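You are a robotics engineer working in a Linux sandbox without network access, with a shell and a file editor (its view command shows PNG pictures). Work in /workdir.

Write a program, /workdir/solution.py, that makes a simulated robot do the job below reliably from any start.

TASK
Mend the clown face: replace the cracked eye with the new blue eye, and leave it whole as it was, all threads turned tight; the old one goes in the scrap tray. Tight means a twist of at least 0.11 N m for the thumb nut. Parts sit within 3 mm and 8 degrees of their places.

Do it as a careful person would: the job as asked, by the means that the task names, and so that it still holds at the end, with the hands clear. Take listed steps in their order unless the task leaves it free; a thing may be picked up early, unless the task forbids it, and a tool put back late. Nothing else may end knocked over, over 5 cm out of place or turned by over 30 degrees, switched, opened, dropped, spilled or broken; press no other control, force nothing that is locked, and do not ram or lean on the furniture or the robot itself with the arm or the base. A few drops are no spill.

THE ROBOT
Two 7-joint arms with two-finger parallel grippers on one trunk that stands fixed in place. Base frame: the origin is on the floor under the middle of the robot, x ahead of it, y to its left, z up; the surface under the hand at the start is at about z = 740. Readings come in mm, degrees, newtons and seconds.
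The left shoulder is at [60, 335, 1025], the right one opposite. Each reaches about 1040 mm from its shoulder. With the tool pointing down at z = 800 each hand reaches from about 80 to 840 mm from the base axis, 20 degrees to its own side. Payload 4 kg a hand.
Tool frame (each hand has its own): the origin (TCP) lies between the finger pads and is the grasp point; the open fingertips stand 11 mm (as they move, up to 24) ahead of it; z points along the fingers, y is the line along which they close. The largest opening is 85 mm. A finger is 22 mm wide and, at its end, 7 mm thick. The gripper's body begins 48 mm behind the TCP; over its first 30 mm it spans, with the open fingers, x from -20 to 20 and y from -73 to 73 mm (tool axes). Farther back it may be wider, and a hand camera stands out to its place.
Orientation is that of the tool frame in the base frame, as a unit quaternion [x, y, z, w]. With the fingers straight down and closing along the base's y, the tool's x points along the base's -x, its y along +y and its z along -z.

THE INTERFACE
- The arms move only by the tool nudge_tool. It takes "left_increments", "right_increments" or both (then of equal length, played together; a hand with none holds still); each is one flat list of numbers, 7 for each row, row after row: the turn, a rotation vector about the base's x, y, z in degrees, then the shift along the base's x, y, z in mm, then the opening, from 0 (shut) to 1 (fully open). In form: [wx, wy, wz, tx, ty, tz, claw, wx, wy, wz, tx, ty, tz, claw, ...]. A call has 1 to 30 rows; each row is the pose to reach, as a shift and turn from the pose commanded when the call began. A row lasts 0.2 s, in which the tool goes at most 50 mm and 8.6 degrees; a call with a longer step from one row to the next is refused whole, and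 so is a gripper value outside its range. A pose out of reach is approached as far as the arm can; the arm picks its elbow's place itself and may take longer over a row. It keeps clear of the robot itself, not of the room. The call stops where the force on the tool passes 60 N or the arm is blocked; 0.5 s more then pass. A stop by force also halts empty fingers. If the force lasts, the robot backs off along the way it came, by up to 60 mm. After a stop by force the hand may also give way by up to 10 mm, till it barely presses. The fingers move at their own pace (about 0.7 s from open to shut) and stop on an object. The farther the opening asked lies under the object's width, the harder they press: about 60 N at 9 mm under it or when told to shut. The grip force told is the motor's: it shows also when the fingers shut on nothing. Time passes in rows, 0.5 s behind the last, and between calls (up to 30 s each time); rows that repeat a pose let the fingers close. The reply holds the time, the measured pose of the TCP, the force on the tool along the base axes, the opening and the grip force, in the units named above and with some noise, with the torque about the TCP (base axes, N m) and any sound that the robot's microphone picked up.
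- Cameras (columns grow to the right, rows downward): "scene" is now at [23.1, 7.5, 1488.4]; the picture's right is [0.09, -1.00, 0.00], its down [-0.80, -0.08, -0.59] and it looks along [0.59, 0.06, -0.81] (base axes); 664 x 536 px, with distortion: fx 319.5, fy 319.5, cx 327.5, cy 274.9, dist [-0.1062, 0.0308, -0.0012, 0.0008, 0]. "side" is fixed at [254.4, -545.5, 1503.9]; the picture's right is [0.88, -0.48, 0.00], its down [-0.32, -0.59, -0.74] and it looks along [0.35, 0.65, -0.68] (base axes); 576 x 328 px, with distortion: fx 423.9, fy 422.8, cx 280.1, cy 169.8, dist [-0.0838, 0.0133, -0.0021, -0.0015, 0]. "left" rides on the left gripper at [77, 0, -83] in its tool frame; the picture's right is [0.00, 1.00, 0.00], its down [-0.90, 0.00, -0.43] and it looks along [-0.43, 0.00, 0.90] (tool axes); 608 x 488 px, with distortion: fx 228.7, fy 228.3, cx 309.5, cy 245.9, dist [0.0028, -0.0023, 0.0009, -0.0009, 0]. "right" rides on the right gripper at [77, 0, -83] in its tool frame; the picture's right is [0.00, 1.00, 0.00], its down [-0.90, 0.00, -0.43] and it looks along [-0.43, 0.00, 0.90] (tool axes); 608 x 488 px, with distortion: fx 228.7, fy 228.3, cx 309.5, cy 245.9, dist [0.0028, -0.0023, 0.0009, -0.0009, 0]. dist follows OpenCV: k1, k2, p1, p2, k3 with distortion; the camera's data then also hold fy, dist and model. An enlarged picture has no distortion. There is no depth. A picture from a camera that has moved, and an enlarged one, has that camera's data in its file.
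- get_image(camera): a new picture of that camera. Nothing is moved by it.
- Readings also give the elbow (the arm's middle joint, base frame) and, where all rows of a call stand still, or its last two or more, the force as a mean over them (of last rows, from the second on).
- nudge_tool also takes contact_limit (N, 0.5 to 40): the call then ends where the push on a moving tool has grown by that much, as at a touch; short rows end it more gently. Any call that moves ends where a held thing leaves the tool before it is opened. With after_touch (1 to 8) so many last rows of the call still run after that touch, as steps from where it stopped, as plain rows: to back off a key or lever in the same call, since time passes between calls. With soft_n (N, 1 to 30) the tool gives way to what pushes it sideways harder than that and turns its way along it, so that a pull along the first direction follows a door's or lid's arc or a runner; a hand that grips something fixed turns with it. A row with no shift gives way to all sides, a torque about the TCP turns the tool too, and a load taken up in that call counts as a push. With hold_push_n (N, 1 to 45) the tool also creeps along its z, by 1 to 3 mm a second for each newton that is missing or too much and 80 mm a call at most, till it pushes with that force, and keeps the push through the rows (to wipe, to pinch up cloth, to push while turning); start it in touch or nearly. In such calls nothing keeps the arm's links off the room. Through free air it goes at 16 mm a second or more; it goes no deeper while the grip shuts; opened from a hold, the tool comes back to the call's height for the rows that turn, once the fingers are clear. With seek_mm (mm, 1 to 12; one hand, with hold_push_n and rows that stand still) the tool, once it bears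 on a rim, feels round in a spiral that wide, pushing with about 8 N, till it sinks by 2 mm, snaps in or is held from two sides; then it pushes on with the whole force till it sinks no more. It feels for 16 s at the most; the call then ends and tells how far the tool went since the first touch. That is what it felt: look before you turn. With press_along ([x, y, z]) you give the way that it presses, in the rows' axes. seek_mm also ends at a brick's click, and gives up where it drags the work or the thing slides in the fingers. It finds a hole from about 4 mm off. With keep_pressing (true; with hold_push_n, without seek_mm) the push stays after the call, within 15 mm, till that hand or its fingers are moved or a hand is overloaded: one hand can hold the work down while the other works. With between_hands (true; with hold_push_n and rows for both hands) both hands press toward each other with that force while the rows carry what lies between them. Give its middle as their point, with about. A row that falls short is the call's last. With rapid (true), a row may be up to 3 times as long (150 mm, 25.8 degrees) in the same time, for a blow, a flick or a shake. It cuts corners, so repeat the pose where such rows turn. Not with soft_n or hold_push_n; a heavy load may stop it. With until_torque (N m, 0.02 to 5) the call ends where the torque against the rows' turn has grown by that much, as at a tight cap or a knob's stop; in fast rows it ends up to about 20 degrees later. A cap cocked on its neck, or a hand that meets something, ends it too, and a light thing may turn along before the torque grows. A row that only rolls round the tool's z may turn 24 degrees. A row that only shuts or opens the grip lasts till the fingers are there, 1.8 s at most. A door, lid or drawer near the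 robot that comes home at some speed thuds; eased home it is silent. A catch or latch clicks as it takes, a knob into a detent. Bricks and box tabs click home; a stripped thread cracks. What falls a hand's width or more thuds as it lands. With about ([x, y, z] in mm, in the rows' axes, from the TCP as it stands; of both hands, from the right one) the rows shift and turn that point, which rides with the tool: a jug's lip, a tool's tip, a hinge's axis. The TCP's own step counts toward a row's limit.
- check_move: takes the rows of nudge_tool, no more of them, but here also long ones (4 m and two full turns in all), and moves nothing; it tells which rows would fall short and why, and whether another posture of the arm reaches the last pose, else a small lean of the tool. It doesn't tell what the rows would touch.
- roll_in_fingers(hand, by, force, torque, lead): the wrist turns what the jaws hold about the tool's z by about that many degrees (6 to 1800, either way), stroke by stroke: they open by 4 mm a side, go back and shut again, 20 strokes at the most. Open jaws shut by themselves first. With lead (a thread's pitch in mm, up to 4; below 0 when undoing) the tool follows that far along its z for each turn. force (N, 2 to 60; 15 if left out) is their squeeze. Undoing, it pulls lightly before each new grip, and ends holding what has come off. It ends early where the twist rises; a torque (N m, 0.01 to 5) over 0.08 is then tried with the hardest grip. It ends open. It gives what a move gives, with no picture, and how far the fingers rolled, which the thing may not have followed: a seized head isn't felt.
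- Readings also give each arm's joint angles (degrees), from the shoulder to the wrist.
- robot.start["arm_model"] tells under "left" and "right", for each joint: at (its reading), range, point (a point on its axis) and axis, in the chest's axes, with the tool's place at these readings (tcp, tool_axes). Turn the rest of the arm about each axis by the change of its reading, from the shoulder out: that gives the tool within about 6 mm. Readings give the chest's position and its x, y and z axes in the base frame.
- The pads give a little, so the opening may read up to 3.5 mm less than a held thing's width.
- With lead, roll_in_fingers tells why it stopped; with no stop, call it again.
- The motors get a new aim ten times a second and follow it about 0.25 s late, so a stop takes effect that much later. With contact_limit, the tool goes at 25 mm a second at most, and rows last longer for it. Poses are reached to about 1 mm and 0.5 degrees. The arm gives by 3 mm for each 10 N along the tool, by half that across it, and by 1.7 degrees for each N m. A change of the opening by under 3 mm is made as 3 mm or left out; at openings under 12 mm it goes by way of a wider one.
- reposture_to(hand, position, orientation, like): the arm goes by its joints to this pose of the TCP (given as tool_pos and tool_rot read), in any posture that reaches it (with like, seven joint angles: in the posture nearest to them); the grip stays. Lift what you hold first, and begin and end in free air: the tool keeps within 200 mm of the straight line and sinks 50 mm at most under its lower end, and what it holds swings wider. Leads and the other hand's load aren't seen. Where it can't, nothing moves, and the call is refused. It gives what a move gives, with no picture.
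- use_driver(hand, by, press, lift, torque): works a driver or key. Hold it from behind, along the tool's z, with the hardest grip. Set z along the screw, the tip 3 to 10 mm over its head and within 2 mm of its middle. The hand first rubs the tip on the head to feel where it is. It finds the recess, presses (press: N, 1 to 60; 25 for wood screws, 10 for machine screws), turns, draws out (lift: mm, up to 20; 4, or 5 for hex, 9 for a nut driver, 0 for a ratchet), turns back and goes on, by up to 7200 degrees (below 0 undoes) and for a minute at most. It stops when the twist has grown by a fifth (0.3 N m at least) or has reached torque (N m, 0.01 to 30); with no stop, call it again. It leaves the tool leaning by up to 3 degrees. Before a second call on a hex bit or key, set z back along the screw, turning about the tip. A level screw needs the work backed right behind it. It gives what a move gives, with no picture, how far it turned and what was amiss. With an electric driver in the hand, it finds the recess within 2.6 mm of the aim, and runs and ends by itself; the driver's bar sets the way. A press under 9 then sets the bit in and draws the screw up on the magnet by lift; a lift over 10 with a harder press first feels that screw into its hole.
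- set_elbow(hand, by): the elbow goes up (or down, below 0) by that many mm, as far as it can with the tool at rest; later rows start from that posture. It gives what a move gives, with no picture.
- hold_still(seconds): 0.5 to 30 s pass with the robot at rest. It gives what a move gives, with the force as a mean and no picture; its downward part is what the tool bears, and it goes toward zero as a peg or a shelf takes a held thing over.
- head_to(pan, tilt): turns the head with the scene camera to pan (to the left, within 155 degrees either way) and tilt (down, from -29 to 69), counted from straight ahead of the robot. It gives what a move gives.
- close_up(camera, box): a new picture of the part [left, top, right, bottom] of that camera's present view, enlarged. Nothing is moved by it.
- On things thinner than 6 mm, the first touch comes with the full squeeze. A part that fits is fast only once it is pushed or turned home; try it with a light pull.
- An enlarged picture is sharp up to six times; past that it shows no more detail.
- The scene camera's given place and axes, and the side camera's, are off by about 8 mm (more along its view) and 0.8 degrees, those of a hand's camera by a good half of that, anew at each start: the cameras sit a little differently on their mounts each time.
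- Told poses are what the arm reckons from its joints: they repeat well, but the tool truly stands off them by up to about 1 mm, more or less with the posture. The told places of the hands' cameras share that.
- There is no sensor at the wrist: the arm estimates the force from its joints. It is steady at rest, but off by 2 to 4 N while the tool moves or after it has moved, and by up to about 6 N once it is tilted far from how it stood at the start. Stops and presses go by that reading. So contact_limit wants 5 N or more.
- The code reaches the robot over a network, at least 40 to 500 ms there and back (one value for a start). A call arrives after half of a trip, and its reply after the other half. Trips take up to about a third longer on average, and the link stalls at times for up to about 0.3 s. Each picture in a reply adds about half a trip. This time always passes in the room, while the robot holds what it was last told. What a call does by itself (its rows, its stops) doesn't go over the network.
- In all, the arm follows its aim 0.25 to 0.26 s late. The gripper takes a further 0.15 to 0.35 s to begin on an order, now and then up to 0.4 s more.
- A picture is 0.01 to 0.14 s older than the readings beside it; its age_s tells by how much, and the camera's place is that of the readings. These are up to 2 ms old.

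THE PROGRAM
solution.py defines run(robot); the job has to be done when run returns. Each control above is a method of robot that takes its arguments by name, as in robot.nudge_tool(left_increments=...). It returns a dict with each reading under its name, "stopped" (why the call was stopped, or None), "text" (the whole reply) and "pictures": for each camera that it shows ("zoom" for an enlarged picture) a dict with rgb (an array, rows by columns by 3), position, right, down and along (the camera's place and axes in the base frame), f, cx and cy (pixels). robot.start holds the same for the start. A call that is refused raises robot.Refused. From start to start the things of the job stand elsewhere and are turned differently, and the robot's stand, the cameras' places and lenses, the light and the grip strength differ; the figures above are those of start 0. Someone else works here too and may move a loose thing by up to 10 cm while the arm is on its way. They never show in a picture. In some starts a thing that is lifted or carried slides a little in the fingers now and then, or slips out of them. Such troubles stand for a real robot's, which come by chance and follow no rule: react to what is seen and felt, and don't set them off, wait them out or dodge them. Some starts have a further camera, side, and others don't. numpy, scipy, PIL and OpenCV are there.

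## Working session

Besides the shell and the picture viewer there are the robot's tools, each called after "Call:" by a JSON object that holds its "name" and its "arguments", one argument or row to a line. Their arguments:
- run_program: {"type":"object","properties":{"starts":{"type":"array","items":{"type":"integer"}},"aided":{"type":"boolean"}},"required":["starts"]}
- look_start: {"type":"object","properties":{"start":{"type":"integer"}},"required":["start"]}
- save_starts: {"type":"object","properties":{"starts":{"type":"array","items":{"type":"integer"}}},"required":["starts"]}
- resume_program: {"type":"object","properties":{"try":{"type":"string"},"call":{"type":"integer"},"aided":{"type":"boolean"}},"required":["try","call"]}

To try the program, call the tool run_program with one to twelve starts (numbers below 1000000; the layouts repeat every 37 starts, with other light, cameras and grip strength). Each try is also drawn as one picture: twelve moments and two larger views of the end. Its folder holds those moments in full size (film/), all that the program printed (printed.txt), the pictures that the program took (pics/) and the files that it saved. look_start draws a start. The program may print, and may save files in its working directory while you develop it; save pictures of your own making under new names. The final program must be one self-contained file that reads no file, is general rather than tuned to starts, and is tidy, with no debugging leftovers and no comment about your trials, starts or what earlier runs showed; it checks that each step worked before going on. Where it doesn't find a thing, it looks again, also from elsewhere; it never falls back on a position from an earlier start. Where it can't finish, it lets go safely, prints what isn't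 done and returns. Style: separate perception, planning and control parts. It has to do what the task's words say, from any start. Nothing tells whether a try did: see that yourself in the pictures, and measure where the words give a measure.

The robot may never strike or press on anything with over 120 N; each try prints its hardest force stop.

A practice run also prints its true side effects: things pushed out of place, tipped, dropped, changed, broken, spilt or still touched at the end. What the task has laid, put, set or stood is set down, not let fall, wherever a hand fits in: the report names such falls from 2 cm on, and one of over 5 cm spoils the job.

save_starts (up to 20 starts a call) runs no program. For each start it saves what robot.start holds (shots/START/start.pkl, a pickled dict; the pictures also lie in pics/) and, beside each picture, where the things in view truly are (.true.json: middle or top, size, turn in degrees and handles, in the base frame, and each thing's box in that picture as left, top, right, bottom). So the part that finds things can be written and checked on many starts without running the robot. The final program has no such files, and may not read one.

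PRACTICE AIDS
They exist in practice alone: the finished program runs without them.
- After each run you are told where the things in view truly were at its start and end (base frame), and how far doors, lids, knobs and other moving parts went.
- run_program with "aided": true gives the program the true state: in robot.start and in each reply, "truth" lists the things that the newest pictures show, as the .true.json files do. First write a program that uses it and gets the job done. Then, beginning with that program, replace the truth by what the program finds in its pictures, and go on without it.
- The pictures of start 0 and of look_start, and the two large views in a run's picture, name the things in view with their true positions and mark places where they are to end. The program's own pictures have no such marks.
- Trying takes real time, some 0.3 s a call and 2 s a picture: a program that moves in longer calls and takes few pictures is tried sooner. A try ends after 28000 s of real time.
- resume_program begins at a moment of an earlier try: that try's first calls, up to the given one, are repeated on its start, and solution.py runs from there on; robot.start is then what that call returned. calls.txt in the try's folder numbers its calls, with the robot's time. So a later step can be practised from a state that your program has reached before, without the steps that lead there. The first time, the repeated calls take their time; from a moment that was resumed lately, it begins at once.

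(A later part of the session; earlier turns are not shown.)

```bash
cd /workdir && ls runs/022_start13; cat runs/022_start13/out.txt | cut -c1-210 | sed -n '55,260p'
```

```text
calls.txt
film
film.png
out.txt
pics
printed.txt
solution.py
views.pkl
[ 244 c104] bring thumb nut Parking
[ 244 c105]  = first_in_reach  Plan(-1.58 P[595.3   4.3 766.3][ 0. -0.  0.]) 
[ 244 c105]  take thumb nut P[ 0.   0.  26.4][-0. -0.  0.]
[ 249 c108]   = refine thumb nut Fit(0.85 P[ 634.8 -115.9  808.6] h0.1 t0.0) err[ 0.9 -0.9  0.9] yaw-142.0 tilt0
[ 252 c109]   = feel_toward  -0.41 
[ 252 c110]   = refine thumb nut Fit(0.95 P[ 634.5 -115.8  808.6] h0.1 t0.0) err[ 0.7 -0.8  0.9] yaw-142.0 tilt0
[ 254 c112]   = take_hold thumb nut Hold(0.96 pinch[ 0.36  0.05 17.39] swing-0.2) err[ 0.6 -0.6  0.9] yaw-143.0 tilt0
[ 256 c113]   = feel_toward  -0.49 
[ 256 c113]  put Parking
[ 256 c114]   = first_in_reach  Plan(-1.56 P[595.6   4.2 766.9][0. 0. 0.]) 
[ 259 c116]     > nudge_tool stopped in row 5 (right hand): the held thing left the tool [596.1, 3.5, 852.1] F [1.5, -1.8, -2.4] Tz -0.15 o 0.0 g 28.9 yaw 0.2
[ 259 c116]   !! SETBACK the part slipped out of the fingers
[ 259 c116] recover 
[ 262 c118] search thumb nut
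[ 263 c120]  examine thumb nut [630.64  36.13 745.97]
[ 269 c124]   = recognise thumb nut Fit(0.78 P[632.8  32.  749.7] h121.8 t90.0) err[ 0.  -0.5  0.6] yaw32.0 tilt90
[ 269 c124]  = examine  True 
[ 269 c124] bring thumb nut Parking
[ 269 c124] bring eye clamp Parking
[ 269 c125]  = first_in_reach  Plan(-0.50 P[ 510.  -225.7  766.2][ 0. -0.  0.]) 
[ 269 c125]  take eye clamp P[ 2.   0.  26.2][-0. -0.  0.]
[ 274 c127]   = refine eye clamp Fit(0.89 P[ 634.5 -115.7  793. ] h-0.1 t0.0) err[-0.1 -0.7 -0.5] yaw-90.0 tilt0
[ 277 c128]   = feel_toward  -0.56 
[ 277 c129]   = refine eye clamp Fit(0.95 P[ 634.2 -115.5  793. ] h0.0 t0.0) err[-0.4 -0.5 -0.5] yaw-90.0 tilt0
[ 279 c131]   = take_hold eye clamp Hold(0.92 pinch[ 0.27 -0.11 16.96] swing0.2) err[-0.2 -0.5 -0.5] yaw-90.0 tilt0
[ 282 c132]   = feel_toward  -0.34 
[ 282 c132]  put Parking
[ 282 c133]   = first_in_reach  Plan(-1.38 P[ 510.4 -225.6  766.4][ 0. -0.  0.]) 
[ 287 c137]   = check_hold  Hold(0.92 pinch[ 0.27 -0.11 16.96] swing0.2) err[-0.6 -0.6 -0.1] yaw-90.0 tilt0 same
[ 289 c138]       > nudge_tool stopped in row 7 (right hand): touch [510.4, -225.9, 766.5] F [1.1, -1.5, -1.5] Tz -0.1 o 18.0 g 36.4 yaw 0.2
[ 291 c139]       > nudge_tool stopped in row 3 (right hand): touch [510.4, -225.9, 766.5] F [1.7, -1.8, -0.4] Tz -0.14 o 18.0 g 36.9 yaw 0.2
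[ 291 c139]    = feel_toward  8.06 
[ 291 c139]   = lower  0.06 
[ 294 c142]   = refine eye clamp Fit(1.00 P[ 508.5 -225.8  740. ] h-0.1 t0.0) err[-0.1 -0.9  0.5] yaw-90.0 tilt0
[ 294 c142] bring cracked eye Scrap
[ 294 c143]  = first_in_reach  Plan(0.56 P[467.4 -76.7 783.7][-1. -0.  0.]) 
[ 294 c143]  take cracked eye P[ 0.   0.  39.7][-50.  -0.   0.]
[ 299 c146]   = refine cracked eye Fit(0.89 P[ 664.6 -134.1  787.3] h0.1 t0.0) err[ 0.6 -1.1  0.3] yaw-91.0 tilt0
[ 302 c147]   = feel_toward  -0.47 
[ 302 c148]   = refine cracked eye Fit(0.93 P[ 664.3 -134.   787.3] h0.1 t0.0) err[ 0.3 -1.   0.3] yaw-91.0 tilt0
[ 304 c150]   = take_hold cracked eye Hold(0.94 pinch[ 0.61  0.05 16.4 ] swing0.1) err[ 0.4 -0.9  0.3] yaw-91.0 tilt0
[ 306 c151]   = feel_toward  -0.03 
[ 306 c151]  look_at scrap tray
[ 310 c154]   = refine scrap tray Fit(0.74 P[466.3 -75.9 740. ] h-130.6 t0.0) err[-0.7  0.1 -0. ] yaw50.0 tilt0
[ 310 c154]  put Scrap
[ 310 c155]   = first_in_reach  Plan(0.03 P[467.  -76.  784.1][-1. -0. -0.]) 
[ 312 c157]   = check_hold  Hold(0.94 pinch[ 0.61  0.05 16.4 ] swing0.1) err[ 0.  -0.3 -0.5] yaw-41.0 tilt0 same
[ 316 c158]       > nudge_tool stopped in row 15 (right hand): touch [466.7, -76.1, 784.4] F [3.7, -2.1, -1.0] Tz 0.03 o 20.1 g 37.1 yaw -0.5
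[ 318 c159]       > nudge_tool stopped in row 3 (right hand): touch [466.8, -76.1, 784.4] F [4.0, -2.5, -0.8] Tz 0.03 o 20.1 g 36.6 yaw -0.5
[ 318 c159]    = feel_toward  8.33 
[ 318 c159]   = lower  0.33 
[ 321 c162]   = refine cracked eye Fit(0.76 P[466.6 -76.  744. ] h49.4 t0.0) err[ 0.6 -1.  -0. ] yaw-41.0 tilt0
[ 321 c162] bring new eye Seat
[ 321 c163]  = first_in_reach  Plan(0.55 P[ 664.4 -134.   827. ][-50.  -0.   0.]) 
[ 321 c163]  take new eye P[ 0.   0.  39.7][-0. -0.  0.]
[ 325 c165]   = refine new eye Fit(0.97 P[667.9 -15.8 740. ] h0.0 t0.0) err[-0.1 -1.8 -0. ] yaw-150.0 tilt0
[ 328 c166]   = feel_toward  -0.27 
[ 328 c167]   = refine new eye Fit(0.85 P[667.5 -15.6 740. ] h0.0 t0.0) err[-0.5 -1.6 -0. ] yaw-150.0 tilt0
[ 330 c169]   = take_hold new eye Hold(0.88 pinch[ 0.27  0.02 16.21] swing-0.1) err[-0.4 -1.4 -0. ] yaw-150.0 tilt0
[ 330 c169]  put Seat
[ 330 c170]   = first_in_reach  Plan(0.57 P[ 664.6 -134.1  827.2][-50.   0.  -0.]) 
[ 336 c174]   = check_hold  Hold(0.88 pinch[ 0.27  0.02 16.21] swing-0.1) err[-0.1 -0.7 -0.1] yaw160.0 tilt0 same
[ 339 c175]       > nudge_tool stopped in row 11 (right hand): touch [664.7, -133.7, 827.0] F [0.3, -1.0, -0.7] Tz 0.17 o 19.5 g 37.3 yaw -50.1
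[ 340 c176]       > nudge_tool stopped in row 3 (right hand): touch [664.9, -133.5, 827.0] F [-0.4, -1.1, -1.2] Tz 0.16 o 19.5 g 36.6 yaw -50.1
[ 340 c176]    = feel_toward  7.81 
[ 340 c176]   = lower  -0.19 
[ 344 c179]   = refine new eye Fit(0.95 P[ 664.6 -133.5  787.3] h-49.9 t0.0) err[ 0.6 -0.5  0.3] yaw160.0 tilt0
[ 344 c180] = refine good eye Fit(0.97 P[664.3 -98.  787.3] h0.1 t0.0) err[ 0.3 -1.   0.3] yaw-90.0 tilt0
[ 344 c180] bring good eye Seat
[ 344 c180] bring eye clamp Seat
[ 344 c181]  = first_in_reach  Plan(0.90 P[ 636.6 -115.7  819.2][-0. -0.  0.]) 
[ 344 c181]  take eye clamp P[ 2.   0.  26.2][-0. -0.  0.]
[ 348 c184]   = refine eye clamp Fit(1.00 P[ 508.9 -225.8  740. ] h-0.1 t0.0) err[ 0.3 -0.8  0.5] yaw-90.0 tilt0
[ 352 c185]   = feel_toward  -0.46 
[ 352 c186]   = refine eye clamp Fit(1.00 P[ 508.2 -226.1  740. ] h-0.0 t0.0) err[-0.4 -1.1  0.5] yaw-90.0 tilt0
[ 354 c188]   = take_hold eye clamp Hold(0.99 pinch[ 0.09  0.07 17.02] swing0.1) err[ 0.2 -0.7 -0.5] yaw-90.0 tilt0
[ 354 c188]  put Seat
[ 354 c189]   = first_in_reach  Plan(0.91 P[ 636.7 -115.8  819.5][ 0. -0.  0.]) 
[ 358 c192]   = check_hold  Hold(0.99 pinch[ 0.09  0.07 17.02] swing0.1) err[ 0.3 -0.9 -0.4] yaw-90.0 tilt0 same
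[ 363 c193]       > nudge_tool stopped in row 19 (right hand): touch [637.1, -115.2, 818.9] F [0.2, -0.7, -0.1] Tz 0.04 o 18.0 g 36.8 yaw 0.3
[ 364 c194]       > nudge_tool stopped in row 3 (right hand): touch [637.1, -115.3, 818.9] F [1.3, 0.2, -0.6] Tz 0.05 o 18.0 g 37.0 yaw 0.3
[ 364 c194]    = feel_toward  7.41 
[ 364 c194]   = lower  -0.59 
[ 368 c197]   = refine eye clamp Fit(0.93 P[ 635.3 -115.   793. ] h0.2 t0.0) err[ 0.7 -0.9 -0.5] yaw-90.0 tilt0
[ 368 c197] fit_nut 
[ 368 c197]  bring thumb nut Parking
[ 368 c197]  bring thumb nut Seat
[ 368 c198]      > check_move right hand would fall short: row 4, 5, 6, 7, 8, 9 (row 4: joint 7 at its end (1 is at the shoulder)
[ 368 c199]      > check_move right hand would fall short: row 4, 5, 6, 7, 8 (row 4: joint 4 at its end (1 is at the shoulder)
[ 368 c200]      > check_move right hand would fall short: row 4, 5, 6, 7, 8, 9 (row 4: joint 7 at its end (1 is at the shoulder)
[ 368 c200]   = first_in_reach  None 
[ 368 c201]   = first_in_reach  Plan(10.90 P[638.7   4.3 765.4][ 0. 10.  0.]) 
[ 368 c201]   take thumb nut P[-15.8   0.   16.8][-180.  -80.    0.]
[ 373 c204]    = refine thumb nut Fit(0.89 P[632.6  32.3 749.7] h121.8 t90.0) err[-0.1 -0.3  0.6] yaw32.0 tilt90
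[ 376 c205]    = feel_toward  0.39 
[ 376 c206]    = refine thumb nut Fit(0.86 P[632.6  33.  749.7] h124.4 t90.0) err[-0.4  0.3  0.6] yaw32.0 tilt90
[ 378 c208]    = take_hold thumb nut Hold(0.82 pinch[-3.11  0.03 17.07] swing80.0) err[-0.2  0.7  0.6] yaw32.0 tilt90
[ 378 c208]   put Parking
[ 378 c209]    = first_in_reach  Plan(8.87 P[639.9   4.4 765.9][-2. 10.  0.]) 
[ 384 c213]    = check_hold  Hold(0.82 pinch[-3.11  0.03 17.07] swing80.0) err[-1.2 -0.6  0.8] yaw88.0 tilt90 same
[ 387 c214]        > nudge_tool stopped in row 8 (right hand): touch [640.1, 4.8, 766.2] F [-2.6, 0.1, -0.6] Tz 0.16 o 17.7 g 36.5 yaw -1.7
[ 389 c215]        > nudge_tool stopped in row 4 (right hand): touch [640.2, 4.6, 766.2] F [-2.3, -1.3, -1.0] Tz 0.24 o 17.7 g 37.4 yaw -1.7
[ 389 c215]     = feel_toward  8.25 
[ 389 c215]    = lower  0.25 
[ 392 c218]    = refine thumb nut Fit(0.89 P[656.3   4.3 749.7] h177.6 t90.0) err[-1.  -0.4  0.6] yaw88.0 tilt90
[ 392 c219]   = first_in_reach  Plan(7.94 P[ 620.8 -123.6  831.5][-150.  -55.    0.]) 
[ 392 c219]   take thumb nut P[-16.    0.   22.7][-180.  -55.    0.]
[ 396 c223]    = refine thumb nut Fit(0.77 P[654.9   4.1 749.7] h177.7 t90.0) err[-2.3 -0.7  0.6] yaw88.0 tilt90
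[ 401 c225]    = feel_toward  -0.15 
[ 401 c226]    = refine thumb nut Fit(0.77 P[653.9   4.2 749.7] h177.5 t90.0) err[-3.3 -0.5  0.6] yaw88.0 tilt90
[ 403 c228]    = take_hold thumb nut Hold(0.69 pinch[-0.87 -0.12 20.48] swing54.8) err[-3.3 -1.3  0.6] yaw87.0 tilt90
[ 403 c228]   put Seat
[ 403 c229]    = first_in_reach  Plan(4.50 P[ 620.5 -123.7  830.8][-150.  -55.    1.]) 
[ 412 c233]    = check_hold  Hold(0.69 pinch[-0.87 -0.12 20.48] swing54.8) err[-0.3 -1.3  3.1] yaw-126.0 tilt1 same
[ 414 c234]        > nudge_tool stopped in row 8 (right hand): touch [621.0, -123.7, 838.7] F [-2.0, -2.5, -2.2] Tz 0.41 o 17.7 g 37.1 yaw -149.8
[ 416 c235]        > nudge_tool stopped in row 3 (right hand): touch [620.8, -123.4, 838.8] F [-1.7, -1.8, -1.6] Tz 0.27 o 17.7 g 36.6 yaw -149.8
[ 416 c235]     = feel_toward  16.00 
[ 416 c235]    = lower  8.00 
[ 420 c236]      > nudge_tool the right tool went since the first touch: [-1.9, -1.4, -5.0] | stopped in row 2 (right hand): it sank and bears again, or is held from two sides [619.0, -124.8, 833.7] F [0.0, -2.
[ 422 c237]        > nudge_tool stopped in row 3 (right hand): touch [619.0, -124.8, 833.6] F [0.5, -4.1, 1.3] Tz 0.52 o 17.7 g 36.8 yaw -149.7
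[ 423 c238]        > nudge_tool stopped in row 3 (right hand): touch [619.0, -124.8, 833.6] F [1.4, -3.8, 0.9] Tz 0.55 o 17.7 g 37.0 yaw -149.7
[ 423 c238]     = feel_toward  10.80 
[ 423 c238]    = lower  2.80 
[ 424 c239]    !! SETBACK the thumb nut does not go down into its place
[ 424 c239] recover 
[ 424 c239]  put Parking
[ 424 c240]   = first_in_reach  Plan(1.93 P[ 533.6 -169.9  762. ][-60. -55.   1.]) 
[ 430 c243]   = check_hold  Hold(0.69 pinch[-0.87 -0.12 20.48] swing54.8) err[ 1.  -2.3  3.3] yaw-36.0 tilt0 same
[ 432 c244]       > nudge_tool stopped in row 5 (right hand): touch [533.1, -169.6, 765.6] F [3.0, 0.8, 0.1] Tz 0.29 o 17.7 g 36.8 yaw -60.0
[ 433 c245]       > nudge_tool stopped in row 3 (right hand): touch [533.1, -169.6, 765.6] F [2.9, 0.8, -0.1] Tz 0.22 o 17.7 g 36.6 yaw -60.0
[ 433 c245]    = feel_toward  11.60 
[ 433 c245]   = lower  3.60 
[ 436 c248]   = refine thumb nut Fit(0.92 P[ 524.2 -154.1  740. ] h120.1 t0.0) err[ 0.1 -1.1  0.2] yaw-36.0 tilt0
[ 436 c248] fit_nut 
[ 436 c248]  bring thumb nut Parking
[ 436 c248]  bring thumb nut Seat
[ 436 c249]   = first_in_reach  Plan(0.00 P[ 634.6 -115.6  835.1][ 0. -0.  0.]) 
[ 436 c249]   take thumb nut P[ 0.   0.  26.4][-120.   -0.    0.]
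[ 443 c253]    = refine thumb nut Fit(0.84 P[ 524.5 -154.   740. ] h120.1 t0.0) err[ 0.4 -0.9  0.2] yaw-36.0 tilt0
[ 446 c254]    = feel_toward  -0.65 
[ 446 c255]    = refine thumb nut Fit(0.94 P[ 524.3 -153.7  740. ] h120.1 t0.0) err[ 0.3 -0.6  0.2] yaw-36.0 tilt0
[ 448 c257]    = take_hold thumb nut Hold(0.95 pinch[ 0.15  0.13 16.52] swing-0.0) err[ 0.3  0.1 -0.8] yaw-36.0 tilt0
[ 448 c257]   put Seat
[ 448 c258]    = first_in_reach  Plan(0.01 P[ 634.7 -115.8  834.8][-0.  0. -0.]) 
[ 450 c259]      > nudge_tool stopped in row 2 (right hand): the held thing left the tool [524.2, -154.2, 826.7] F [1.5, 1.2, -1.6] Tz -0.24 o 0.0 g 29.5 yaw -0.0
[ 450 c259]    !! SETBACK the part slipped out of the fingers
[ 450 c259] recover 
[ 453 c261] fit_nut 
[ 453 c261]  bring thumb nut Parking
[ 453 c261]   search thumb nut
[ 455 c263]    examine thumb nut [ 499.74 -150.12  745.97]
[ 461 c267]     = recognise thumb nut Fit(0.76 P[ 500.2 -149.6  740. ] h0.0 t0.0) err[ 0.3 -0.6  0.2] yaw-164.0 tilt180
[ 461 c267]    = examine  True 
[ 461 c267]  bring thumb nut Seat
[ 461 c268]   = first_in_reach  Plan(0.00 P[ 634.6 -115.6  835.1][ 0. -0.  0.]) 
[ 461 c268]   take thumb nut P[ 0.   0.  26.4][-0. -0.  0.]
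[ 467 c271]    = refine thumb nut Fit(0.76 P[ 499.6 -149.5  740. ] h0.0 t0.0) err[-0.3 -0.5  0.2] yaw-164.0 tilt180
[ 470 c272]    = feel_toward  0.26 
[ 470 c273]    = refine thumb nut Fit(0.81 P[ 498.8 -149.7  740. ] h0.0 t0.0) err[-1.  -0.7  0.2] yaw-164.0 tilt180
[ 472 c275]    = take_hold thumb nut Hold(0.76 pinch[ 0.51 -0.02 17.28] swing0.2) err[-0.9 -0.8 -0.8] yaw-156.0 tilt180
[ 472 c275]   put Seat
[ 472 c276]    = first_in_reach  Plan(0.02 P[ 635.2 -115.6  835.6][ 0. -0.  0.]) 
[ 476 c279]    = check_hold  Hold(0.76 pinch[ 0.51 -0.02 17.28] swing0.2) err[ 0.  -1.  -0.9] yaw-156.0 tilt180 same
[ 479 c280]        > nudge_tool stopped in row 9 (right hand): touch [635.3, -115.6, 839.4] F [0.8, -0.7, -2.0] Tz -0.02 o 17.7 g 36.7 yaw 0.0
[ 480 c281]        > nudge_tool stopped in row 3 (right hand): touch [635.1, -115.4, 839.3] F [0.1, -0.4, -2.7] Tz -0.03 o 17.7 g 36.7 yaw 0.0
[ 480 c281]     = feel_toward  11.74 
[ 480 c281]    = lower  3.74 
[ 484 c282]      > nudge_tool the right tool went since the first touch: [-0.6, -0.1, -10.6] | stopped in row 2 (right hand): it sank and bears again, or is held from two sides [634.1, -115.3, 828.5] F [0.0, -1
[ 485 c283]     = feel_toward  0.94 
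[ 485 c283]    = lower  -7.06 
[ 487 c284]    !! SETBACK the thumb nut does not go down into its place
[ 487 c284] recover 
[ 487 c284]  put Parking
[ 487 c285]   = first_in_reach  Plan(-1.63 P[655.9   4.3 766.8][ 0. -0.  0.]) 
[ 492 c289]   = check_hold  Hold(0.76 pinch[ 0.51 -0.02 17.28] swing0.2) err[-0.7 -1.4 -0.8] yaw-156.0 tilt180 same
[ 494 c290]       > nudge_tool stopped in row 7 (right hand): touch [656.1, 4.1, 766.4] F [0.2, -0.2, -1.3] Tz 0.19 o 17.7 g 37.0 yaw -0.1
[ 496 c291]       > nudge_tool stopped in row 4 (right hand): touch [656.1, 4.0, 766.4] F [0.8, -0.4, -0.4] Tz 0.19 o 17.7 g 36.5 yaw -0.1
[ 496 c291]    = feel_toward  7.64 
[ 496 c291]   = lower  -0.36 
[ 499 c294]   = refine thumb nut Fit(0.81 P[656.4   4.1 740. ] h0.1 t0.0) err[ 0.5 -0.9  0.2] yaw-156.0 tilt180
[ 499 c294] fit_nut 
[ 499 c294]  bring thumb nut Parking
[ 499 c294]  bring thumb nut Seat
[ 499 c295]   = first_in_reach  Plan(0.00 P[ 634.6 -115.6  835.1][ 0. -0.  0.]) 
[ 499 c295]   take thumb nut P[ 0.   0.  26.4][-0. -0.  0.]
[ 502 c297]    = refine thumb nut Fit(0.81 P[656.3   4.3 740. ] h0.1 t0.0) err[ 0.4 -0.7  0.2] yaw-156.0 tilt180
[ 505 c298]    = feel_toward  0.06 
[ 505 c299]    = refine thumb nut Fit(0.79 P[655.1   3.9 740. ] h0.1 t0.0) err[-0.8 -1.1  0.2] yaw-156.0 tilt180
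[ 507 c301]    = take_hold thumb nut Hold(0.77 pinch[ 1.08  0.   17.22] swing0.1) err[-0.8 -0.9 -0.8] yaw-156.0 tilt180
[ 507 c301]   put Seat
[ 507 c302]    = first_in_reach  Plan(0.03 P[ 635.7 -115.7  835.5][ 0. -0.  0.]) 
[ 512 c306]    = check_hold  Hold(0.77 pinch[ 1.08  0.   17.22] swing0.1) err[-1.1 -0.7 -0.4] yaw-156.0 tilt180 same
[ 514 c307]        > nudge_tool stopped in row 7 (right hand): touch [635.8, -115.4, 841.6] F [1.4, -1.8, -3.4] Tz -0.06 o 17.7 g 37.3 yaw 0.1
[ 516 c308]        > nudge_tool stopped in row 4 (right hand): touch [635.8, -115.3, 839.5] F [1.6, 0.6, -1.5] Tz 0.05 o 17.7 g 36.6 yaw 0.1
[ 517 c309]        > nudge_tool stopped in row 3 (right hand): touch [635.8, -115.3, 839.5] F [2.2, 1.0, -2.8] Tz 0.08 o 17.7 g 36.6 yaw 0.1
[ 517 c309]     = feel_toward  12.01 
[ 517 c309]    = lower  4.01 
[ 523 c310]      > nudge_tool the right tool went since the first touch: [-2.6, 0.1, -10.8] | stopped in row 2 (right hand): it sank and bears again, or is held from two sides [633.4, -115.1, 828.8] F [0.8, -0.
[ 524 c311]     = feel_toward  1.31 
[ 524 c311]    = lower  -6.69 
[ 526 c312]    !! SETBACK the thumb nut does not go down into its place
[ 526 c312] recover 
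[ 526 c312]  put Parking
[ 526 c313]   = first_in_reach  Plan(-1.62 P[656.5   4.2 766.7][ 0. -0.  0.]) 
[ 531 c317]   = check_hold  Hold(0.77 pinch[ 1.08  0.   17.22] swing0.1) err[-1.  -0.8 -0.8] yaw-156.0 tilt180 same
[ 534 c318]       > nudge_tool stopped in row 7 (right hand): touch [656.5, 4.6, 766.4] F [1.9, -3.6, -0.3] Tz 0.26 o 17.7 g 36.5 yaw -0.0
```

```bash
cd /workdir && cat runs/022_start13/out.txt | cut -c1-190 | sed -n '261,420p' | grep -v "touch \[" | grep -v feel_toward; cat runs/022_start13/printed.txt | tail -30
```

```text
[ 535 c319]   = lower  -0.29 
[ 538 c322]   = refine thumb nut Fit(0.82 P[656.3   4.7 740. ] h0.1 t0.0) err[ 0.4 -1.3  0.2] yaw-156.0 tilt180
[ 538 c322] fit_nut 
[ 538 c322]  bring thumb nut Parking
[ 538 c322]  bring thumb nut Seat
[ 538 c323]   = first_in_reach  Plan(0.00 P[ 634.6 -115.6  835.1][ 0. -0.  0.]) 
[ 538 c323]   take thumb nut P[ 0.   0.  26.4][-0. -0.  0.]
[ 541 c325]    = refine thumb nut Fit(0.82 P[656.2   4.8 740. ] h0.1 t0.0) err[ 0.3 -1.2  0.2] yaw-156.0 tilt180
[ 544 c327]    = refine thumb nut Fit(0.83 P[655.3   4.7 740. ] h0.1 t0.0) err[-0.6 -1.3  0.2] yaw-156.0 tilt180
[ 546 c329]    = take_hold thumb nut Hold(0.76 pinch[ 0.88 -0.07 17.13] swing-0.0) err[-0.6 -1.1 -0.8] yaw-157.0 tilt180
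[ 546 c329]   put Seat
[ 546 c330]    = first_in_reach  Plan(0.02 P[ 635.5 -115.6  835.4][0. 0. 0.]) 
[ 551 c334]    = check_hold  Hold(0.76 pinch[ 0.88 -0.07 17.13] swing-0.0) err[-1.4 -0.7  0.3] yaw-157.0 tilt180 same
[ 556 c336]    = lower  4.40 
[ 561 c337]      > nudge_tool the right tool went since the first touch: [-2.1, -1.1, -11.0] | stopped in row 2 (right hand): it sank and bears again, or is held from two sides [632.9, -116.
[ 562 c338]    = lower  -6.70 
[ 564 c339]    !! SETBACK the thumb nut does not go down into its place
[ 564 c339] recover 
[ 564 c339]  put Parking
[ 564 c340]   = first_in_reach  Plan(-1.63 P[656.2   4.3 766.6][0. 0. 0.]) 
[ 569 c344]   = check_hold  Hold(0.76 pinch[ 0.88 -0.07 17.13] swing-0.0) err[-0.9 -0.6  0.3] yaw-157.0 tilt180 same
[ 573 c346]   = lower  -0.20 
[ 576 c349]   = refine thumb nut Fit(0.81 P[657.    4.2 740. ] h0.1 t0.0) 
[ 576 c349] fit_nut 
[ 576 c349]  bring thumb nut Parking
[ 576 c349]  bring thumb nut Seat
[ 576 c350]   = first_in_reach  Plan(0.00 P[ 634.6 -115.6  835.1][ 0. -0.  0.]) 
[ 576 c350]   take thumb nut P[ 0.   0.  26.4][-0. -0.  0.]
[ 579 c352]    = refine thumb nut Fit(0.82 P[656.9   4.2 740. ] h0.1 t0.0) 
[ 582 c354]    = refine thumb nut Fit(0.82 P[656.    3.9 740. ] h0.1 t0.0) 
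[ 584 c356]    = take_hold thumb nut Hold(0.78 pinch[ 0.87  0.02 17.05] swing-0.1) err[-0.8 -1.1 -0.8] yaw-157.0 tilt180
[ 584 c356]   put Seat
[ 584 c357]    = first_in_reach  Plan(0.01 P[ 635.4 -115.7  835.3][0. 0. 0.]) 
[ 588 c359]      > nudge_tool stopped in row 5 (right hand): the held thing left the tool [635.5, -115.7, 856.7] F [2.2, -0.8, 0.8] Tz -0.13 o 0.0 g 30.1 yaw 0.1
[ 588 c359]    !! SETBACK the part slipped out of the fingers
[ 588 c359] recover 
[ 591 c361] fit_nut 
[ 591 c361]  bring thumb nut Parking
[ 592 c363]   = refine thumb nut Fit(0.24 P[ 635.7 -116.1  808.8] h0.1 t0.0) 
[ 592 c363]   search thumb nut
[ 594 c365]    examine thumb nut [686.25  61.69 745.97]
[ 600 c369]     = recognise thumb nut Fit(0.92 P[686.8  62.4 740. ] h0.0 t0.0) err[ 0.9 -1.6  0.2] yaw114.0 tilt0
[ 600 c369]    = examine  True 
[ 600 c369]  bring thumb nut Seat
[ 600 c370]   = first_in_reach  Plan(0.90 P[ 632.1 -115.6  835.7][0. 9. 0.]) 
[ 600 c370]   take thumb nut P[-2.5  0.  27. ][-0.  9.  0.]
[ 605 c373]    = refine thumb nut Fit(0.92 P[686.7  62.1 740. ] h0.0 t0.0) err[ 0.8 -1.9  0.2] yaw114.0 tilt0
[ 608 c375]    = refine thumb nut Fit(0.95 P[686.7  62.6 740. ] h0.0 t0.0) err[ 0.8 -1.4  0.2] yaw114.0 tilt0
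[ 610 c377]    = take_hold thumb nut Hold(0.98 pinch[ 0.47  0.07 17.56] swing-9.1) err[ 0.7 -0.8 -0.8] yaw113.0 tilt0
[ 610 c377]   put Seat
[ 610 c378]    = first_in_reach  Plan(0.46 P[ 632.3 -115.7  835.7][ 0.  9. -0.]) 
[ 617 c382]    = check_hold  Hold(0.98 pinch[ 0.47  0.07 17.56] swing-9.1) err[ 0.2 -0.6 -0.3] yaw113.0 tilt0 same
[ 622 c384]    = lower  -0.48 
[ 625 c387]    = refine thumb nut Fit(0.90 P[ 634.1 -115.8  808.8] h0.1 t0.0) err[ 0.2 -0.8  1. ] yaw113.0 tilt0
[ 625 c387]  run_down 
[ 628 c389]   = measure  None h=6.12 err[ 0.7 -0.6  0.3] yaw113.0 tilt0
[ 643 c393]   = measure  None h=5.57 err[ 0.7 -0.6 -0.2] yaw-106.0 tilt0
[ 655 c396]   = measure  None h=4.76 err[ 0.7 -0.6 -0. ] yaw30.0 tilt0
[ 668 c399]   = measure  None h=4.26 err[ 0.7 -0.6 -0.5] yaw164.0 tilt0
[ 679 c402]   = measure  None h=3.77 err[ 0.7 -0.6 -0. ] yaw-46.0 tilt0
[ 691 c405]   = measure  None h=2.76 err[ 0.7 -0.6 -0. ] yaw88.0 tilt0
[ 703 c408]   = measure  None h=1.87 err[ 0.7 -0.6 -0.9] yaw-135.0 tilt0
[ 714 c411]   = measure  None h=1.80 err[ 0.7 -0.6  0. ] yaw19.0 tilt0
[ 726 c414]   = measure  None h=1.28 err[ 0.7 -0.6 -0.5] yaw150.0 tilt0
[ 738 c417]   = measure  None h=0.47 err[ 0.7 -0.6 -0.3] yaw-70.0 tilt0
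[ 738 c417]  tighten 
[ 746 c420]     > nudge_tool  [631.0, -112.8, 827.6] F [1.0, -2.2, -0.8] Tz 0.08 o 17.7 g 32.0 yaw -37.8
[ 757 c424]     > nudge_tool  [630.8, -112.8, 828.3] F [2.2, -2.8, -2.9] Tz -0.05 o 18.9 g 36.5 yaw -37.7
[ 765 c428]     > nudge_tool stopped in row 6 (right hand): the torque grew by the amount asked [629.8, -117.8, 827.8] F [2.5, -0.3, -1.7] Tz -0.03 o 18.9 g 37.1 yaw 21.6
[ 771 c432]     > nudge_tool stopped in row 3 (right hand): the torque grew by the amount asked [629.9, -118.0, 828.2] F [0.4, -0.1, -2.1] Tz 0.0 o 18.9 g 37.2 yaw 29.8
[ 777 c436]     > nudge_tool stopped in row 4 (right hand): the torque grew by the amount asked [630.4, -117.7, 828.3] F [0.3, -0.6, -0.7] Tz -0.02 o 18.0 g 36.4 yaw 26.3
[ 783 c440]     > nudge_tool stopped in row 5 (right hand): the torque grew by the amount asked [629.8, -118.0, 828.6] F [0.0, -1.0, -1.7] Tz -0.11 o 18.0 g 32.5 yaw 27.0
[ 785 c442]   = measure  None h=-0.10 err[ 0.7 -0.6  0.1] yaw98.0 tilt0
[ 785 c442] fit_plate 
[ 785 c442]  bring face plate Seat
[ 785 c443]   = first_in_reach  Plan(0.02 P[ 647.5 -115.7  852.7][ 0. -0.  0.]) 
[ 785 c443]   take face plate P[-7.9  0.  59. ][-0. -0.  0.]
[ 790 c447]    = refine face plate Fit(0.87 P[ 655.5 -276.9  740. ] h1.6 t0.0) err[ 0.9 -0.9  0.3] yaw-88.0 tilt0
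[ 794 c449]    = refine face plate Fit(0.80 P[ 655.1 -276.8  740. ] h1.0 t0.0) err[ 0.5 -0.8  0.3] yaw-88.0 tilt0
[ 796 c451]    = take_hold face plate Hold(0.79 pinch[ 0.6   0.12 16.34] swing0.1) err[ 0.5 -1.3  0.3] yaw-88.0 tilt0
[ 796 c451]   put Seat
[ 796 c452]    = first_in_reach  Plan(0.02 P[ 648.2 -115.8  853. ][ 1. -0. -0.]) 
[ 800 c455]    = check_hold  Hold(0.86 pinch[ 1.19  0.05 16.41] swing-4.5) err[ 0.9 -0.7  0.3] yaw-89.0 tilt6
[ 800 c456]    = first_in_reach  Plan(0.24 P[ 647.5 -115.8  853.1][ 1.  4. -0.]) 
[ 809 c459]    = lower  -0.22 
[ 812 c462]    = refine face plate Fit(0.89 P[ 656.1 -115.5  793.7] h0.8 t0.0) err[ 1.5 -0.5  1. ] yaw-89.0 tilt0
[ 821 c468]    > nudge_tool  [647.6, -115.2, 868.5] F [-5.6, -2.0, 16.5] Tz -0.01 o 0.0 g 27.2 yaw 0.0
[ 822 c469]    > nudge_tool  [648.1, -114.8, 868.0] F [-5.0, -5.9, 20.4] Tz 0.01 o 0.0 g 26.7 yaw -0.0
[ 823 c470]    > nudge_tool heard: snap [647.1, -115.8, 867.5] F [-7.2, -7.4, 23.7] Tz -0.08 o 0.0 g 27.2 yaw -0.0
[ 824 c471] check_scrap 
[ 824 c471]  look_at scrap tray
[ 827 c473]   = refine scrap tray Fit(0.68 P[466.2 -76.  740. ] h-130.7 t0.0) err[-0.8 -0.  -0. ] yaw50.0 tilt0
[ 827 c474]  = refine cracked eye Fit(0.75 P[466.6 -76.1 744. ] h49.4 t0.0) err[ 0.6 -1.1 -0. ] yaw-41.0 tilt0
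[ 827 c474]  bring cracked eye Scrap
[ 832 c475] end
The clown face is mended, and the cracked eye is in the scrap tray.
```

```bash
cd /workdir && f(){ cut -c1-200 runs/$1/out.txt | grep -v "touch \[" | grep -v feel_toward | grep -v measure | awk -v a=$2 -v b=$3 '{t=substr($0,2,4)+0; if(t>=a&&t<=b)print}'; }; echo ==3; f 022_start3 236 460; echo ==6; f 022_start6 60 110
```

```text
==3
[ 237 c105]   = take_hold thumb nut Hold(0.96 pinch[ 0.34  0.1  17.27] swing0.4) err[-0.3  0.3  0.8] yaw-13.0 tilt0
[ 238 c106]  put Parking
[ 238 c107]   = first_in_reach  Plan(-1.48 P[594.6 105.5 766.5][ 0. -0. -0.]) 
[ 241 c109]     > nudge_tool stopped in row 5 (right hand): the held thing left the tool [602.7, 81.9, 855.8] F [0.4, 1.1, -2.3] Tz -0.04 o 0.0 g 27.3 yaw 0.0
[ 241 c109]   !! SETBACK the part slipped out of the fingers
[ 241 c109] recover 
[ 244 c111] search thumb nut
[ 246 c113]  examine thumb nut [595.93 118.2  745.7 ]
[ 252 c117]   = recognise thumb nut Fit(0.69 P[600.8 119.9 749.4] h-164.2 t90.0) err[-1.3  0.4  0.3] yaw-74.0 tilt90
[ 252 c117]  = examine  True 
[ 252 c117] bring thumb nut Parking
[ 252 c117] bring eye clamp Parking
[ 252 c118]  = first_in_reach  Plan(-0.88 P[ 508.9 -184.5  765.9][ 0. -0.  0.]) 
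[ 252 c118]  take eye clamp P[ 2.   0.  26.2][-0. -0.  0.]
[ 256 c120]   = refine eye clamp Fit(0.89 P[633.7 -14.5 792.7] h0.0 t0.0) err[-0.9  0.5 -0.8] yaw-90.0 tilt0
[ 259 c122]   = refine eye clamp Fit(0.94 P[633.7 -14.6 792.7] h-0.1 t0.0) err[-0.9  0.4 -0.8] yaw-90.0 tilt0
[ 261 c124]   = take_hold eye clamp Hold(0.85 pinch[-0.14  0.   17.35] swing-0.1) err[-0.8  0.2 -0.8] yaw-90.0 tilt0
[ 264 c125]  put Parking
[ 264 c126]   = first_in_reach  Plan(-1.16 P[ 508.7 -184.5  766.5][-0.  0. -0.]) 
[ 269 c130]   = check_hold  Hold(0.85 pinch[-0.14  0.   17.35] swing-0.1) err[ 0.3  0.4 -0.2] yaw-90.0 tilt0 same
[ 273 c132]   = lower  -0.24 
[ 276 c135]   = refine eye clamp Fit(1.00 P[ 506.8 -184.7  739.7] h-0.1 t0.0) err[-0.8  0.3  0.2] yaw-90.0 tilt0
[ 276 c135] bring cracked eye Scrap
[ 276 c136]  = first_in_reach  Plan(0.58 P[503.  -57.3 783.4][ 2. -0.  0.]) 
[ 276 c136]  take cracked eye P[ 0.   0.  39.7][-50.  -0.   0.]
[ 281 c139]   = refine cracked eye Fit(0.88 P[664.  -32.6 787. ] h0.2 t0.0) err[ 0.   0.4 -0. ] yaw-90.0 tilt0
[ 285 c142]   = refine cracked eye Fit(0.94 P[663.9 -32.4 787. ] h0.2 t0.0) err[-0.1  0.6 -0. ] yaw-90.0 tilt0
[ 287 c144]   = take_hold cracked eye Hold(0.94 pinch[-0.19  0.12 16.28] swing0.1) err[-0.7  0.8 -1. ] yaw-90.0 tilt1
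[ 289 c145]  look_at scrap tray
[ 293 c148]   = refine scrap tray Fit(0.59 P[501.9 -57.  739.7] h32.5 t0.0) err[-2.1  0.  -0.3] yaw33.0 tilt0
[ 293 c148]  put Scrap
[ 293 c149]   = first_in_reach  Plan(0.05 P[501.7 -57.2 783.7][ 2. -0.  0.]) 
[ 295 c151]   = check_hold  Hold(0.94 pinch[-0.19  0.12 16.28] swing0.1) err[-0.8  0.7 -0.3] yaw-38.0 tilt1 same
[ 301 c153]   = lower  0.32 
[ 304 c156]   = refine cracked eye Fit(0.76 P[502.2 -56.4 743.7] h52.5 t0.0) err[-0.8  0.6 -0.3] yaw-37.0 tilt0
[ 304 c156] bring new eye Seat
[ 304 c157]  = first_in_reach  Plan(0.55 P[663.3 -32.9 826.7][-50.  -0.   0.]) 
[ 304 c157]  take new eye P[ 0.   0.  39.7][-0. -0.  0.]
[ 308 c159]   = refine new eye Fit(0.95 P[528.4 107.8 739.7] h0.0 t0.0) err[-0.6 -0.2 -0.3] yaw-92.0 tilt0
[ 311 c161]   = refine new eye Fit(0.87 P[528.8 108.1 739.7] h0.0 t0.0) err[-0.2  0.1 -0.3] yaw-92.0 tilt0
[ 313 c163]   = take_hold new eye Hold(0.87 pinch[ 0.36  0.05 15.89] swing0.3) err[-0.5 -0.1 -0.3] yaw-92.0 tilt0
[ 313 c163]  put Seat
[ 313 c164]   = first_in_reach  Plan(0.57 P[663.6 -33.2 826.6][-50.  -0.   0.]) 
[ 319 c168]   = check_hold  Hold(0.87 pinch[ 0.36  0.05 15.89] swing0.3) err[-0.7  0.8 -0.3] yaw-142.0 tilt0 same
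[ 323 c170]   = lower  -0.39 
[ 326 c173]   = refine new eye Fit(0.94 P[664.1 -32.8 787. ] h-49.8 t0.0) err[-0.9  0.2 -0. ] yaw-142.0 tilt0
[ 326 c174] = refine good eye Fit(0.96 P[663.7   3.5 787. ] h0.2 t0.0) err[-0.3  0.5 -0. ] yaw-90.0 tilt0
[ 326 c174] bring good eye Seat
[ 326 c174] bring eye clamp Seat
[ 326 c175]  = first_in_reach  Plan(0.30 P[635.7 -14.5 818.9][-0. -0.  0.]) 
[ 326 c175]  take eye clamp P[ 2.   0.  26.2][-0. -0.  0.]
[ 331 c178]   = refine eye clamp Fit(0.99 P[ 506.8 -184.7  739.7] h-0.1 t0.0) err[-0.8  0.2  0.2] yaw-90.0 tilt0
[ 334 c180]   = refine eye clamp Fit(1.00 P[ 507.  -184.6  739.7] h-0.1 t0.0) err[-0.6  0.3  0.2] yaw-90.0 tilt0
[ 336 c182]   = take_hold eye clamp Hold(0.97 pinch[-0.03  0.12 16.74] swing0.0) err[-0.6  0.2 -0.8] yaw-90.0 tilt0
[ 336 c182]  put Seat
[ 336 c183]   = first_in_reach  Plan(0.91 P[635.7 -14.7 818.9][ 0. -0.  0.]) 
[ 341 c186]   = check_hold  Hold(0.71 pinch[ 0.02  0.06 15.9 ] swing-4.8) err[-0.7  2.4 -0.4] yaw-97.0 tilt3
[ 341 c187]   = first_in_reach  Plan(1.15 P[634.4 -14.6 818. ][0. 5. 0.]) 
[ 349 c191]   = lower  15.35 
[ 353 c192]     > nudge_tool the right tool went since the first touch: [-0.5, 0.0, -13.5] | stopped in row 2 (right hand): it sank and bears again, or is held from two sides [633.4, -14.2, 819.4] F [
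[ 355 c194]   = lower  1.36 
[ 358 c197]   = refine eye clamp Fit(0.90 P[633.7 -13.8 792.7] h-1.5 t0.0) err[-0.9  0.8 -0.8] yaw-92.0 tilt0
[ 358 c197] fit_nut 
[ 358 c197]  bring thumb nut Parking
[ 358 c197]  bring thumb nut Seat
[ 358 c198]   = first_in_reach  Plan(8.08 P[617.7 -14.7 831.2][ 0. 55.  0.]) 
[ 358 c198]   take thumb nut P[-16.    0.   22.7][-0. 55.  0.]
[ 367 c202]    = refine thumb nut Fit(0.51 P[602.5 120.2 749.4] h-164.2 t90.0) err[0.5 0.7 0.3] yaw-74.0 tilt90
[ 367 c202]    !! SETBACK the thumb nut is not where it should be
[ 367 c202] recover 
[ 370 c204] fit_nut 
[ 370 c204]  bring thumb nut Parking
[ 370 c204]   search thumb nut
[ 377 c207]    examine thumb nut [596.34 117.77 745.7 ]
[ 382 c211]     = recognise thumb nut Fit(0.69 P[600.8 119.7 749.4] h-165.3 t90.0) err[-1.2  0.4  0.3] yaw-74.0 tilt90
[ 382 c211]    = examine  True 
[ 382 c211]  bring thumb nut Seat
[ 382 c212]   = first_in_reach  Plan(8.08 P[617.9 -23.8 827.3][-150.  -70.    0.]) 
[ 382 c212]   take thumb nut P[-18.3   0.   18.8][-180.  -70.    0.]
[ 389 c215]    = refine thumb nut Fit(0.85 P[600.3 119.5 749.4] h-164.7 t90.0) err[-1.7  0.1  0.3] yaw-74.0 tilt90
[ 392 c217]    = refine thumb nut Fit(0.80 P[599.3 119.7 749.4] h-162.9 t90.0) err[-2.7  0.1  0.3] yaw-74.0 tilt90
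[ 394 c219]    = take_hold thumb nut Hold(0.83 pinch[-1.59  0.08 20.13] swing70.1) err[-2.5  0.2  0.3] yaw-75.0 tilt90
[ 394 c219]   put Seat
[ 394 c220]    = first_in_reach  Plan(5.39 P[617.9 -24.  826.3][-150.  -70.   -2.]) 
[ 403 c224]    = check_hold  Hold(0.96 pinch[-2.25  0.11 20.05] swing74.6) err[-1.  -0.8  1.8] yaw53.0 tilt2
[ 403 c224]    = first_in_reach  None 
[ 403 c224]    !! SETBACK the thumb nut cannot be put down as it is held
[ 403 c224] recover 
[ 403 c224]  put Parking
[ 403 c225]   = first_in_reach  Plan(9.14 P[637.3 105.6 768.1][-2. 15. -0.]) 
[ 413 c230]   = check_hold  Hold(0.96 pinch[-2.25  0.11 20.05] swing74.6) err[-2.6  0.6  1.2] yaw-97.0 tilt88 same
[ 417 c232]   = lower  0.38 
[ 420 c235]   = refine thumb nut Fit(0.84 P[655.1 105.8 749.4] h179.3 t90.0) err[-1.1  0.8  0.3] yaw-91.0 tilt90
[ 420 c235] fit_nut 
[ 420 c235]  bring thumb nut Parking
[ 420 c235]  bring thumb nut Seat
[ 420 c236]   = first_in_reach  Plan(7.92 P[617.9 -23.8 827.3][-150.  -70.    0.]) 
[ 420 c236]   take thumb nut P[-18.3   0.   18.8][-180.  -70.    0.]
[ 424 c240]    = refine thumb nut Fit(0.83 P[654.6 106.  749.4] h179.0 t90.0) err[-1.6  1.1  0.3] yaw-91.0 tilt90
[ 427 c242]    = refine thumb nut Fit(0.79 P[654.2 105.4 749.4] h175.7 t90.0) err[-2.1  0.8  0.3] yaw-91.0 tilt90
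[ 429 c244]    = take_hold thumb nut Hold(0.83 pinch[-1.45  0.13 20.62] swing69.9) err[-2.2  0.1  0.3] yaw-93.0 tilt89
[ 429 c244]   put Seat
[ 429 c245]    = first_in_reach  Plan(5.44 P[617.2 -23.7 826.4][-150.  -70.    2.]) 
[ 439 c250]    = check_hold  Hold(0.83 pinch[-1.45  0.13 20.62] swing69.9) err[-0.8 -0.5  1.6] yaw53.0 tilt2 same
[ 443 c252]    = lower  6.26 
[ 450 c253]      > nudge_tool the right tool went since the first touch: [-1.9, -0.7, -4.9] | stopped in row 2 (right hand): it sank and bears again, or is held from two sides [615.9, -24.4, 827.7] F 
[ 453 c255]    = lower  1.16 
[ 456 c258]    = refine thumb nut Fit(0.90 P[633.3 -14.8 808.5] h30.2 t0.0) err[-0.6  0.2  0.7] yaw53.0 tilt0
[ 456 c258]  run_down 
==6
[  60 c46]   = refine face plate Fit(0.71 P[655.   35.2 792.4] h-0.1 t0.0) err[0.4 0.2 0.7] yaw-90.0 tilt0
[  62 c48]   = take_hold face plate Hold(0.70 pinch[ 0.04 -0.05 16.81] swing0.1) err[0.6 0.2 0.7] yaw-90.0 tilt0
[  66 c49]     > nudge_tool heard: pop [647.6, 35.0, 889.6] F [0.3, -0.1, -0.8] Tz -0.08 o 18.8 g 55.7 yaw -0.1
[  66 c49]  put Parking
[  66 c50]   = first_in_reach  Plan(-1.36 P[ 587.1 -124.6  799.9][ 0. -0. -0.]) 
[  69 c53]   = check_hold  Hold(0.85 pinch[ 0.21 -0.21 16.89] swing4.0) err[1.3 0.  0.9] yaw-90.0 tilt3
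[  69 c54]   = first_in_reach  Plan(-1.09 P[ 528.4 -104.4  799.9][ 0. -4. -0.]) 
[  72 c56]     > nudge_tool stopped in row 3 (left hand): the held thing left the tool [528.9, -103.4, 865.0] F [0.9, -0.8, 0.5] Tz 0.02 o 0.0 g 39.5 yaw 0.5
[  72 c56]   !! SETBACK the part slipped out of the fingers
[  72 c56] recover 
[  75 c58] bring face plate Parking
[  75 c58]  search face plate
[  77 c60]   examine face plate [482.58 -95.13 782.36]
[  82 c64]    = recognise face plate Fit(0.82 P[491.  -96.7 740.1] h-14.1 t0.0) err[1.4 0.2 0.4] yaw-104.0 tilt0
[  82 c64]   = examine  True 
[  82 c64] look_inside 
[  92 c68]  = blueness  0.89 
[  92 c68]  = blueness  0.89 
[  92 c68]  = blueness  0.00 
[  92 c68]  = blueness  0.00 
[  92 c68]  = refine cracked eye Fit(0.71 P[664.2  17.2 787.4] h0.3 t0.0) err[0.2 0.2 0.3] yaw-90.0 tilt0
[  92 c68]  = refine good eye Fit(0.89 P[664.1  53.  787.4] h0.3 t0.0) err[ 0.1 -0.   0.3] yaw-90.0 tilt0
[  92 c68]  = refine thumb nut Fit(0.87 P[634.5  35.1 802.1] h0.3 t0.0) err[0.6 0.1 0.3] yaw-90.0 tilt0
[  92 c68]  = refine eye clamp Fit(0.78 P[634.5  35.  793.1] h-0.0 t0.0) err[-0.1  0.  -0.4] yaw-90.0 tilt0
[  92 c68] undo 
```

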